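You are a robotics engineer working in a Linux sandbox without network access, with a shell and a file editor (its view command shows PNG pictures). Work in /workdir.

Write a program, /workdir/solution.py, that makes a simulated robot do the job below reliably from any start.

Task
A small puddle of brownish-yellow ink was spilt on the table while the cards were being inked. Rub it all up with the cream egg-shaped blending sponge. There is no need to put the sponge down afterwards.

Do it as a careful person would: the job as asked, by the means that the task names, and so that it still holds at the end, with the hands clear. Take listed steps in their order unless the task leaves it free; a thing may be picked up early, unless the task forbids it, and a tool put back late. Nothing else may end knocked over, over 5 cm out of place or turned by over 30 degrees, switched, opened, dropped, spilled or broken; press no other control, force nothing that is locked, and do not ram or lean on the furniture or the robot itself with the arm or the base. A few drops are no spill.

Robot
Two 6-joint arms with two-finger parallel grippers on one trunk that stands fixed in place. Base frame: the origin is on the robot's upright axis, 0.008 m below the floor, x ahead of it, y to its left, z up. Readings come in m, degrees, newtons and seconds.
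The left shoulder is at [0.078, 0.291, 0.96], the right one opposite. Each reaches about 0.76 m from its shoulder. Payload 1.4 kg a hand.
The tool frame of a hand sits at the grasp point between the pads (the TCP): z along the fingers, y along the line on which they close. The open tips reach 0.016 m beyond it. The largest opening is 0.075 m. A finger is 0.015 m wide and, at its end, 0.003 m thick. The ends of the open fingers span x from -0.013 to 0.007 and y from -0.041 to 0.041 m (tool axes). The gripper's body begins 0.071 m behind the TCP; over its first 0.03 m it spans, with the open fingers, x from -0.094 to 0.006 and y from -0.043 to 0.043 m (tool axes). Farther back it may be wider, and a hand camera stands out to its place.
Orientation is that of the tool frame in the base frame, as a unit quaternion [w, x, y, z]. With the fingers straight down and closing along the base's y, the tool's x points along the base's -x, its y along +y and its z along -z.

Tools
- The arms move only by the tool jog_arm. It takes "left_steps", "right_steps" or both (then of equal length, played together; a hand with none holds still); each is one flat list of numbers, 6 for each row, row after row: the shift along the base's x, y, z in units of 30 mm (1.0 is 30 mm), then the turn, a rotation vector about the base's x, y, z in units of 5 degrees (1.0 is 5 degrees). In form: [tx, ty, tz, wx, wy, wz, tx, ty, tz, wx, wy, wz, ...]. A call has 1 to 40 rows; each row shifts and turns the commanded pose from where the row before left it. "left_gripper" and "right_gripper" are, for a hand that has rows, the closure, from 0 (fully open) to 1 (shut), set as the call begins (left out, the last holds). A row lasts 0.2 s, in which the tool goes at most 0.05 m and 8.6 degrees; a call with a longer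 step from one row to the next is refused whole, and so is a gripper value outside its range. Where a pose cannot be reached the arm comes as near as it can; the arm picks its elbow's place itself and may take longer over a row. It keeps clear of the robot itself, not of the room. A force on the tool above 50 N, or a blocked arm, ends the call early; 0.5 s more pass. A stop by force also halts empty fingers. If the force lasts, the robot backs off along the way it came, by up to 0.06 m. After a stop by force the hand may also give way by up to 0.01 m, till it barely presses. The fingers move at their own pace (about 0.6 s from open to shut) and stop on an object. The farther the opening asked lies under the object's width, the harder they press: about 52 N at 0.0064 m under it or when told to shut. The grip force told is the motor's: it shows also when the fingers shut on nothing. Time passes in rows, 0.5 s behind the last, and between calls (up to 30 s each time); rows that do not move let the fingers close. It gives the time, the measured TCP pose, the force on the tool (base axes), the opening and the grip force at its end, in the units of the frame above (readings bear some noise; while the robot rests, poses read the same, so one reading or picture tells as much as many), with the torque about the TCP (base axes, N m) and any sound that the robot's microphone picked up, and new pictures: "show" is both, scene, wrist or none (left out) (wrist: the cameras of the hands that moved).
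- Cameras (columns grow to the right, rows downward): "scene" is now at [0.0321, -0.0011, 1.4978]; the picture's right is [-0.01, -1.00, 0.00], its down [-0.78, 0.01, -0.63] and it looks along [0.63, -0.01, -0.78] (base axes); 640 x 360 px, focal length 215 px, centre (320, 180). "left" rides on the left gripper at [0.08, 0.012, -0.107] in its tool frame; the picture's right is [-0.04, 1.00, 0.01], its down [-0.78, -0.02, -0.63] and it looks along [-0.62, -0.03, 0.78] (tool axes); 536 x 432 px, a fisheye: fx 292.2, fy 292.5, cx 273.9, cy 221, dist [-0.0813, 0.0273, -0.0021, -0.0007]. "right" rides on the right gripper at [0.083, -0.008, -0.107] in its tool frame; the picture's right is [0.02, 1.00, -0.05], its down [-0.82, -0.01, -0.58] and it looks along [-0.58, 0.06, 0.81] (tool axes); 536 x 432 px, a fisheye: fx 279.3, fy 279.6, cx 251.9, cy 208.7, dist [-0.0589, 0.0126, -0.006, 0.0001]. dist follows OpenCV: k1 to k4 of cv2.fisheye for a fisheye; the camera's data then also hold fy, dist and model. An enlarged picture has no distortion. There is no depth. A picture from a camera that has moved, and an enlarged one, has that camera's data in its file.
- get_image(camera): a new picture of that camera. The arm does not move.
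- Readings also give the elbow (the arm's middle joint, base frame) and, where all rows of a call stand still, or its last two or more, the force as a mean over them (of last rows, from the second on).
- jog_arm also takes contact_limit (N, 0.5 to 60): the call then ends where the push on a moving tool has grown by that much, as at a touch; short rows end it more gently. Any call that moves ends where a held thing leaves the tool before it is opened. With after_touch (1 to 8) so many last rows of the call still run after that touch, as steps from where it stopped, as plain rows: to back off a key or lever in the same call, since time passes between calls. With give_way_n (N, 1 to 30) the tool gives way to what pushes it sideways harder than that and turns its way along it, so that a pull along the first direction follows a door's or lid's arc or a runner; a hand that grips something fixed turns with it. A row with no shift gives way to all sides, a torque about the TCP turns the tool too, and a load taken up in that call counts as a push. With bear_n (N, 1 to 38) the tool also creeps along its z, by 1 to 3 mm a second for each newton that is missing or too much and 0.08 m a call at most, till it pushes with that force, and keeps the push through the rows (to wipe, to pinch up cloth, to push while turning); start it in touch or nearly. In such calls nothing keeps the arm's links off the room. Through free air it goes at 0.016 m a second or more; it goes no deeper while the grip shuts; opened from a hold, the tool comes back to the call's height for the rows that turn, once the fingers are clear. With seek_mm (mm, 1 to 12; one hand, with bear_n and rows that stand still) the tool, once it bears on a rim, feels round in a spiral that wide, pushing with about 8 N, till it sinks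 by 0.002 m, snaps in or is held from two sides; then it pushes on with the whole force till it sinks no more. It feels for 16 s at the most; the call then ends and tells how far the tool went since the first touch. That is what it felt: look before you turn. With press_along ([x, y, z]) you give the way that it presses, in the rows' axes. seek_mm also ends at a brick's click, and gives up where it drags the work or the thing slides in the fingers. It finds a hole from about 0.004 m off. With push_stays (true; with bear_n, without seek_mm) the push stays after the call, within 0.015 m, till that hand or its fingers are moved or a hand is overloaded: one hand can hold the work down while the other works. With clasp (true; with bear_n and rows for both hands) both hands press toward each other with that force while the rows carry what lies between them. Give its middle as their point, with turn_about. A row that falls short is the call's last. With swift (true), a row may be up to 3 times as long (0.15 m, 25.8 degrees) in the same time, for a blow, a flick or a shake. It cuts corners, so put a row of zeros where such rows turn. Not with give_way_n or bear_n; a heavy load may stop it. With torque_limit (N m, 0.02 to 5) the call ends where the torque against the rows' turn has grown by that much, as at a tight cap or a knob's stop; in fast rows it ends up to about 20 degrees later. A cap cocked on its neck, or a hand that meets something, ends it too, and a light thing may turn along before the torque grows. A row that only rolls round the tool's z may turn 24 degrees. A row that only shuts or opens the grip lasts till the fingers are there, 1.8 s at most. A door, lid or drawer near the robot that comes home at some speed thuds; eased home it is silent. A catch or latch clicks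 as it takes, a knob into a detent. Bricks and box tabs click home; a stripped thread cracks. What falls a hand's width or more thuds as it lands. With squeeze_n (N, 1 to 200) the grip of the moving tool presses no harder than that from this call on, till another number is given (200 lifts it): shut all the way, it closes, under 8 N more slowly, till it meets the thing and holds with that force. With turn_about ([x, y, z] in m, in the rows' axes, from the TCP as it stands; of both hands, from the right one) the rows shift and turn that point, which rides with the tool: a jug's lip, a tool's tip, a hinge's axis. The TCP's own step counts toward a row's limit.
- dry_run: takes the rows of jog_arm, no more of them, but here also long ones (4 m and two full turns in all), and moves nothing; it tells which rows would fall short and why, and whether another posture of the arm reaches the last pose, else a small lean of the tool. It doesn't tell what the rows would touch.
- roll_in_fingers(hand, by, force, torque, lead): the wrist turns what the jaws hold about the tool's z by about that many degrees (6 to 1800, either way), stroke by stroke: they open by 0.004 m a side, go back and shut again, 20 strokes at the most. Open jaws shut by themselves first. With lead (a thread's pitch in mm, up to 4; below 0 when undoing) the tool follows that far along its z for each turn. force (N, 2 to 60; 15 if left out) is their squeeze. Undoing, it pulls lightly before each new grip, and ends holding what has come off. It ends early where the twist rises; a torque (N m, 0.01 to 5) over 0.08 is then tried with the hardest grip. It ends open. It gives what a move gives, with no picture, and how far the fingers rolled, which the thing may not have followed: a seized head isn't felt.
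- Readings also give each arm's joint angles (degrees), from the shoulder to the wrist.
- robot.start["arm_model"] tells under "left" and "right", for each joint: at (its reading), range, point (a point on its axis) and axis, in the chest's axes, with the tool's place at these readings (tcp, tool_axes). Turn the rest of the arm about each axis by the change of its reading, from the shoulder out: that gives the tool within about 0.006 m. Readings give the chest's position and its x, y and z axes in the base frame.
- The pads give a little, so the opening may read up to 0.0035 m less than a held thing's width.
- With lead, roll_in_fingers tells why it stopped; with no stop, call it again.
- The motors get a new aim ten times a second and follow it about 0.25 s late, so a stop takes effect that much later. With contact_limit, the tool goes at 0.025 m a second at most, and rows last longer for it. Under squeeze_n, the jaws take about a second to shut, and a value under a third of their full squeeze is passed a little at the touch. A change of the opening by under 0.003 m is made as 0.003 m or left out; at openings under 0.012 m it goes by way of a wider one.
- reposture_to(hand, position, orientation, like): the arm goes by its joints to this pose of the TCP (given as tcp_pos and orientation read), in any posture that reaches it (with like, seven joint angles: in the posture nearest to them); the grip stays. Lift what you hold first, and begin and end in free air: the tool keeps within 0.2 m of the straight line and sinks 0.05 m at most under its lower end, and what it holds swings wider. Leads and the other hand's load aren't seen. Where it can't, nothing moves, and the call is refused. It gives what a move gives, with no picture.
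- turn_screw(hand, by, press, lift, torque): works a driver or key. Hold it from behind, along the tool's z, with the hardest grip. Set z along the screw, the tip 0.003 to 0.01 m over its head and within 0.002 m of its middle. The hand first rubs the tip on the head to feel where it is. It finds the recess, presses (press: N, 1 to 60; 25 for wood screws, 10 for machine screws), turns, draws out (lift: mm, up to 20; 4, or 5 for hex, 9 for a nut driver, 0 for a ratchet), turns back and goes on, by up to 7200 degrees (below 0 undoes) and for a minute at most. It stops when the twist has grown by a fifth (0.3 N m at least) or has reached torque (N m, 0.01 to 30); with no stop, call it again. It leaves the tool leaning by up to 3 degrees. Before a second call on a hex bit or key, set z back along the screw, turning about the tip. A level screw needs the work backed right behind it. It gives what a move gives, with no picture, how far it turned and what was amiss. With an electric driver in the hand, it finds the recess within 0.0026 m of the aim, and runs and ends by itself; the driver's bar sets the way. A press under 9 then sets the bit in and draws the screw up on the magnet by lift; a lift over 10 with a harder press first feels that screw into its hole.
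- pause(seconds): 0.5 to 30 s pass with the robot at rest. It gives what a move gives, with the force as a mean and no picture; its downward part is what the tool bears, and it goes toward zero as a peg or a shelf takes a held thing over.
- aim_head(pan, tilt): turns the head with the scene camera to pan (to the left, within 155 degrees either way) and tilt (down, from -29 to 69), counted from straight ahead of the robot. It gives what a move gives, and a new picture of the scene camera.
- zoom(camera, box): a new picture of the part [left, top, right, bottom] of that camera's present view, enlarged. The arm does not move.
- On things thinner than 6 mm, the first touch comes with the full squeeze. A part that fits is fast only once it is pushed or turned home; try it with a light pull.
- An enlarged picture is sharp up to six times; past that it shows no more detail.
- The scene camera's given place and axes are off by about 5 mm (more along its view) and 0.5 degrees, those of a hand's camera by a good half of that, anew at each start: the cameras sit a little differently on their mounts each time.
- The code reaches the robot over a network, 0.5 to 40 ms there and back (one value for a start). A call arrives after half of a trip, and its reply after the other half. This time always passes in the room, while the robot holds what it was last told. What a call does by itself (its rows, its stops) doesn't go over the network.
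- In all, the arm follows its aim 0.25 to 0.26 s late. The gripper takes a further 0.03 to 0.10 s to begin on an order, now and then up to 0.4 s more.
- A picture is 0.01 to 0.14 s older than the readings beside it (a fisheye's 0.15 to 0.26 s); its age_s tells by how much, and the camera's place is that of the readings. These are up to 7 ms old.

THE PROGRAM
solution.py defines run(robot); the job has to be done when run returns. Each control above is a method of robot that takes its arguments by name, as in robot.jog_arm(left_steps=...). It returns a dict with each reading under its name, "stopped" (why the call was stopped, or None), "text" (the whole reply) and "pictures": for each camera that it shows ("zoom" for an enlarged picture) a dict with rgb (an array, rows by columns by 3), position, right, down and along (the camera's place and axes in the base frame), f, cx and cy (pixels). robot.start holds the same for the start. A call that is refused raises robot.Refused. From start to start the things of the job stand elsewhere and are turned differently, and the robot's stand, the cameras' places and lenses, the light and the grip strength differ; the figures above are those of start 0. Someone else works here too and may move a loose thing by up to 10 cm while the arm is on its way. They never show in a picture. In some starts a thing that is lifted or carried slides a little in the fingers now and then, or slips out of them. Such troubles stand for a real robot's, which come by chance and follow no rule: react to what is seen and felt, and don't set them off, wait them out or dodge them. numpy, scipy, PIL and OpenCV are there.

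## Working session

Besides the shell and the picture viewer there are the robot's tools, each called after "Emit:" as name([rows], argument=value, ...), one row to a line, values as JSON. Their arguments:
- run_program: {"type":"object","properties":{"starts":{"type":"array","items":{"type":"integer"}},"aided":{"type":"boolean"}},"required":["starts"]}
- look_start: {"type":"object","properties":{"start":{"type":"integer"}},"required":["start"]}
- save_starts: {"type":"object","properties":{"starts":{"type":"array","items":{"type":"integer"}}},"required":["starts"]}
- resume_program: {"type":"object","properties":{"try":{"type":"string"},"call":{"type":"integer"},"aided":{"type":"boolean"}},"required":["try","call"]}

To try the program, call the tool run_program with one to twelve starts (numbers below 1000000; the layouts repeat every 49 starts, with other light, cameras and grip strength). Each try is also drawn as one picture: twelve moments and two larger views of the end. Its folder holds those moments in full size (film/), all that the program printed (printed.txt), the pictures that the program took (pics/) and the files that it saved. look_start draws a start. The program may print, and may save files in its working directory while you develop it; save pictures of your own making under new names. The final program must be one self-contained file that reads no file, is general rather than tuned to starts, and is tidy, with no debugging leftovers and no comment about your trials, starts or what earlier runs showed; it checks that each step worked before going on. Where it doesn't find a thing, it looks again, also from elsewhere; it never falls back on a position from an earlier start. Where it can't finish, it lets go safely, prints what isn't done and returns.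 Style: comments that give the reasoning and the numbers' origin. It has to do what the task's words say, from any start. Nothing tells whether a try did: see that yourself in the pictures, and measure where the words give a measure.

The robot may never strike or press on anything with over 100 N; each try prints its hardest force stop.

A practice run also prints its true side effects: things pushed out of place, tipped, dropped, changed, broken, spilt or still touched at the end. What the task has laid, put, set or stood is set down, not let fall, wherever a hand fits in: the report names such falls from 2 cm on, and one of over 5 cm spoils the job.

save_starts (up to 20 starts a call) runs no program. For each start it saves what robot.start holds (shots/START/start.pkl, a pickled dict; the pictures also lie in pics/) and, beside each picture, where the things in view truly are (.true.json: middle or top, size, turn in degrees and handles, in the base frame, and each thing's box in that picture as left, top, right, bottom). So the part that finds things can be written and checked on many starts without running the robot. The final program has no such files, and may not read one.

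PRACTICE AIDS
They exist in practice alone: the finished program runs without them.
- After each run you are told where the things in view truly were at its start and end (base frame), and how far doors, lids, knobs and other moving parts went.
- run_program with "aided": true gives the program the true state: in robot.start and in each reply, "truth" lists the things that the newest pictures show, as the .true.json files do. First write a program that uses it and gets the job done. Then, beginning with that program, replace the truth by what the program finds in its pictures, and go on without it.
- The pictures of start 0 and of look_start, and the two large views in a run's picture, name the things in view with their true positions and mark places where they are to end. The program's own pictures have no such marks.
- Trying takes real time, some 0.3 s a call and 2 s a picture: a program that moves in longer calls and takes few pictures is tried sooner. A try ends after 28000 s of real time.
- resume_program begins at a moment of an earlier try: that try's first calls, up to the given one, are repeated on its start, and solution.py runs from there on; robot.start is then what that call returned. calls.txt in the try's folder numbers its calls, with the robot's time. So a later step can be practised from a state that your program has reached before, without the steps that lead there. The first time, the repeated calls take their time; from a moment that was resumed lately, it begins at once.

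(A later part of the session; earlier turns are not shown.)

View /workdir/dev/a.png

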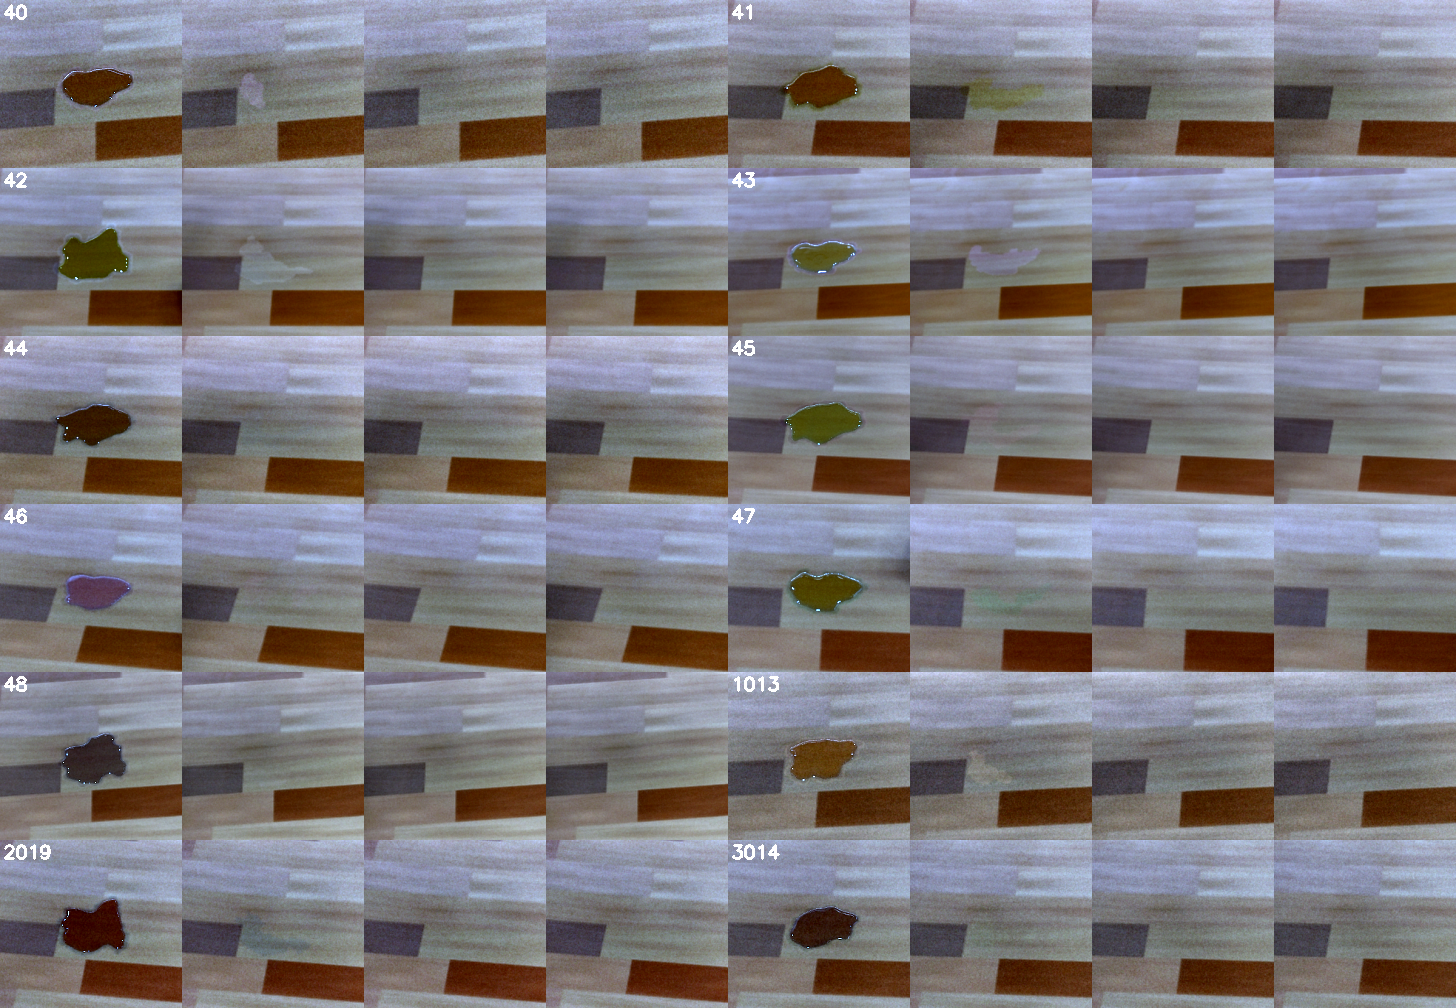

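View /workdir/dev/b.png

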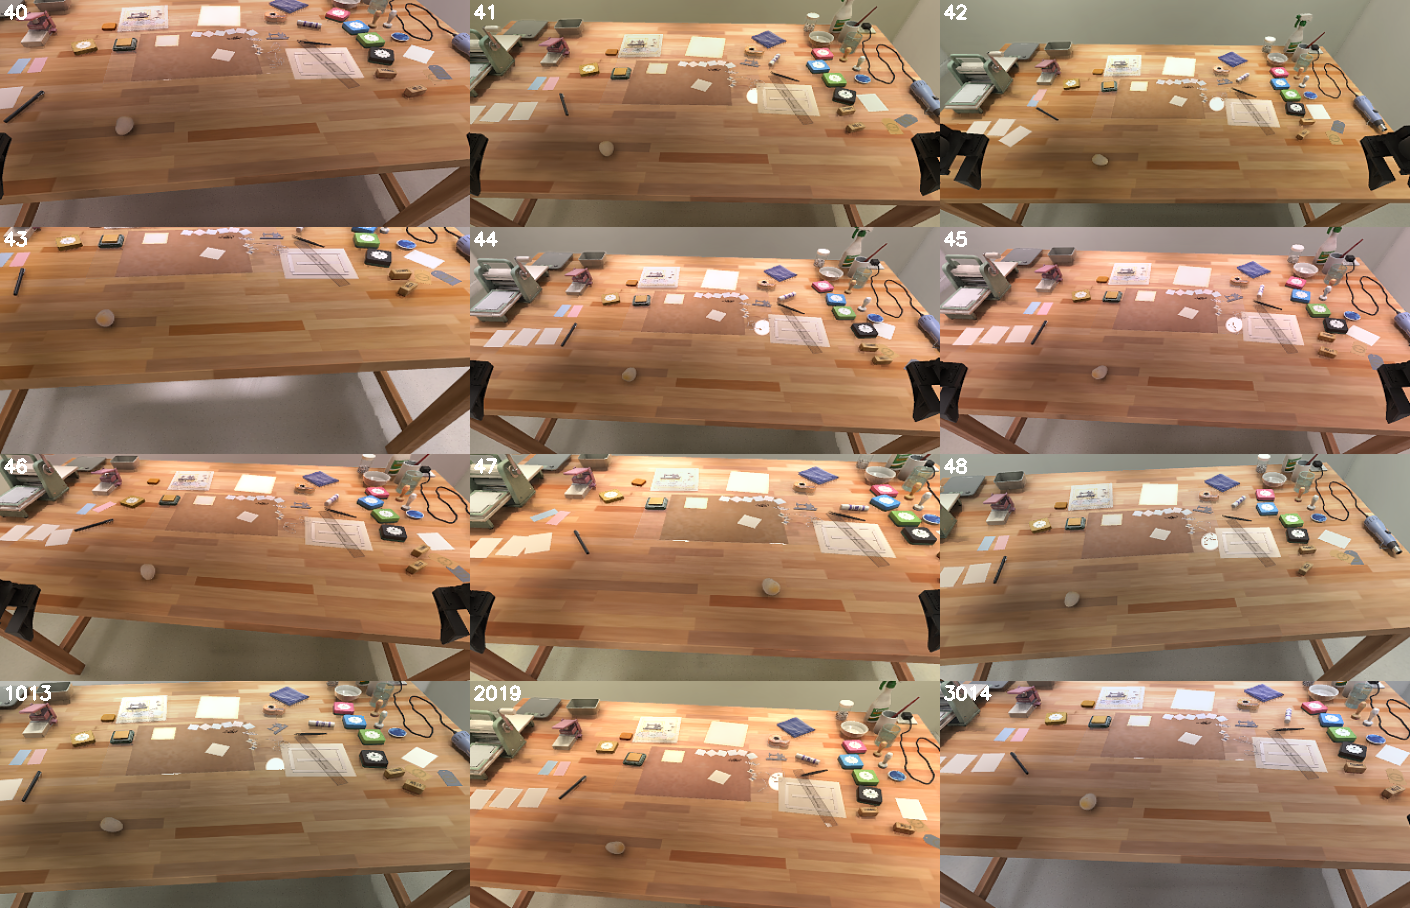

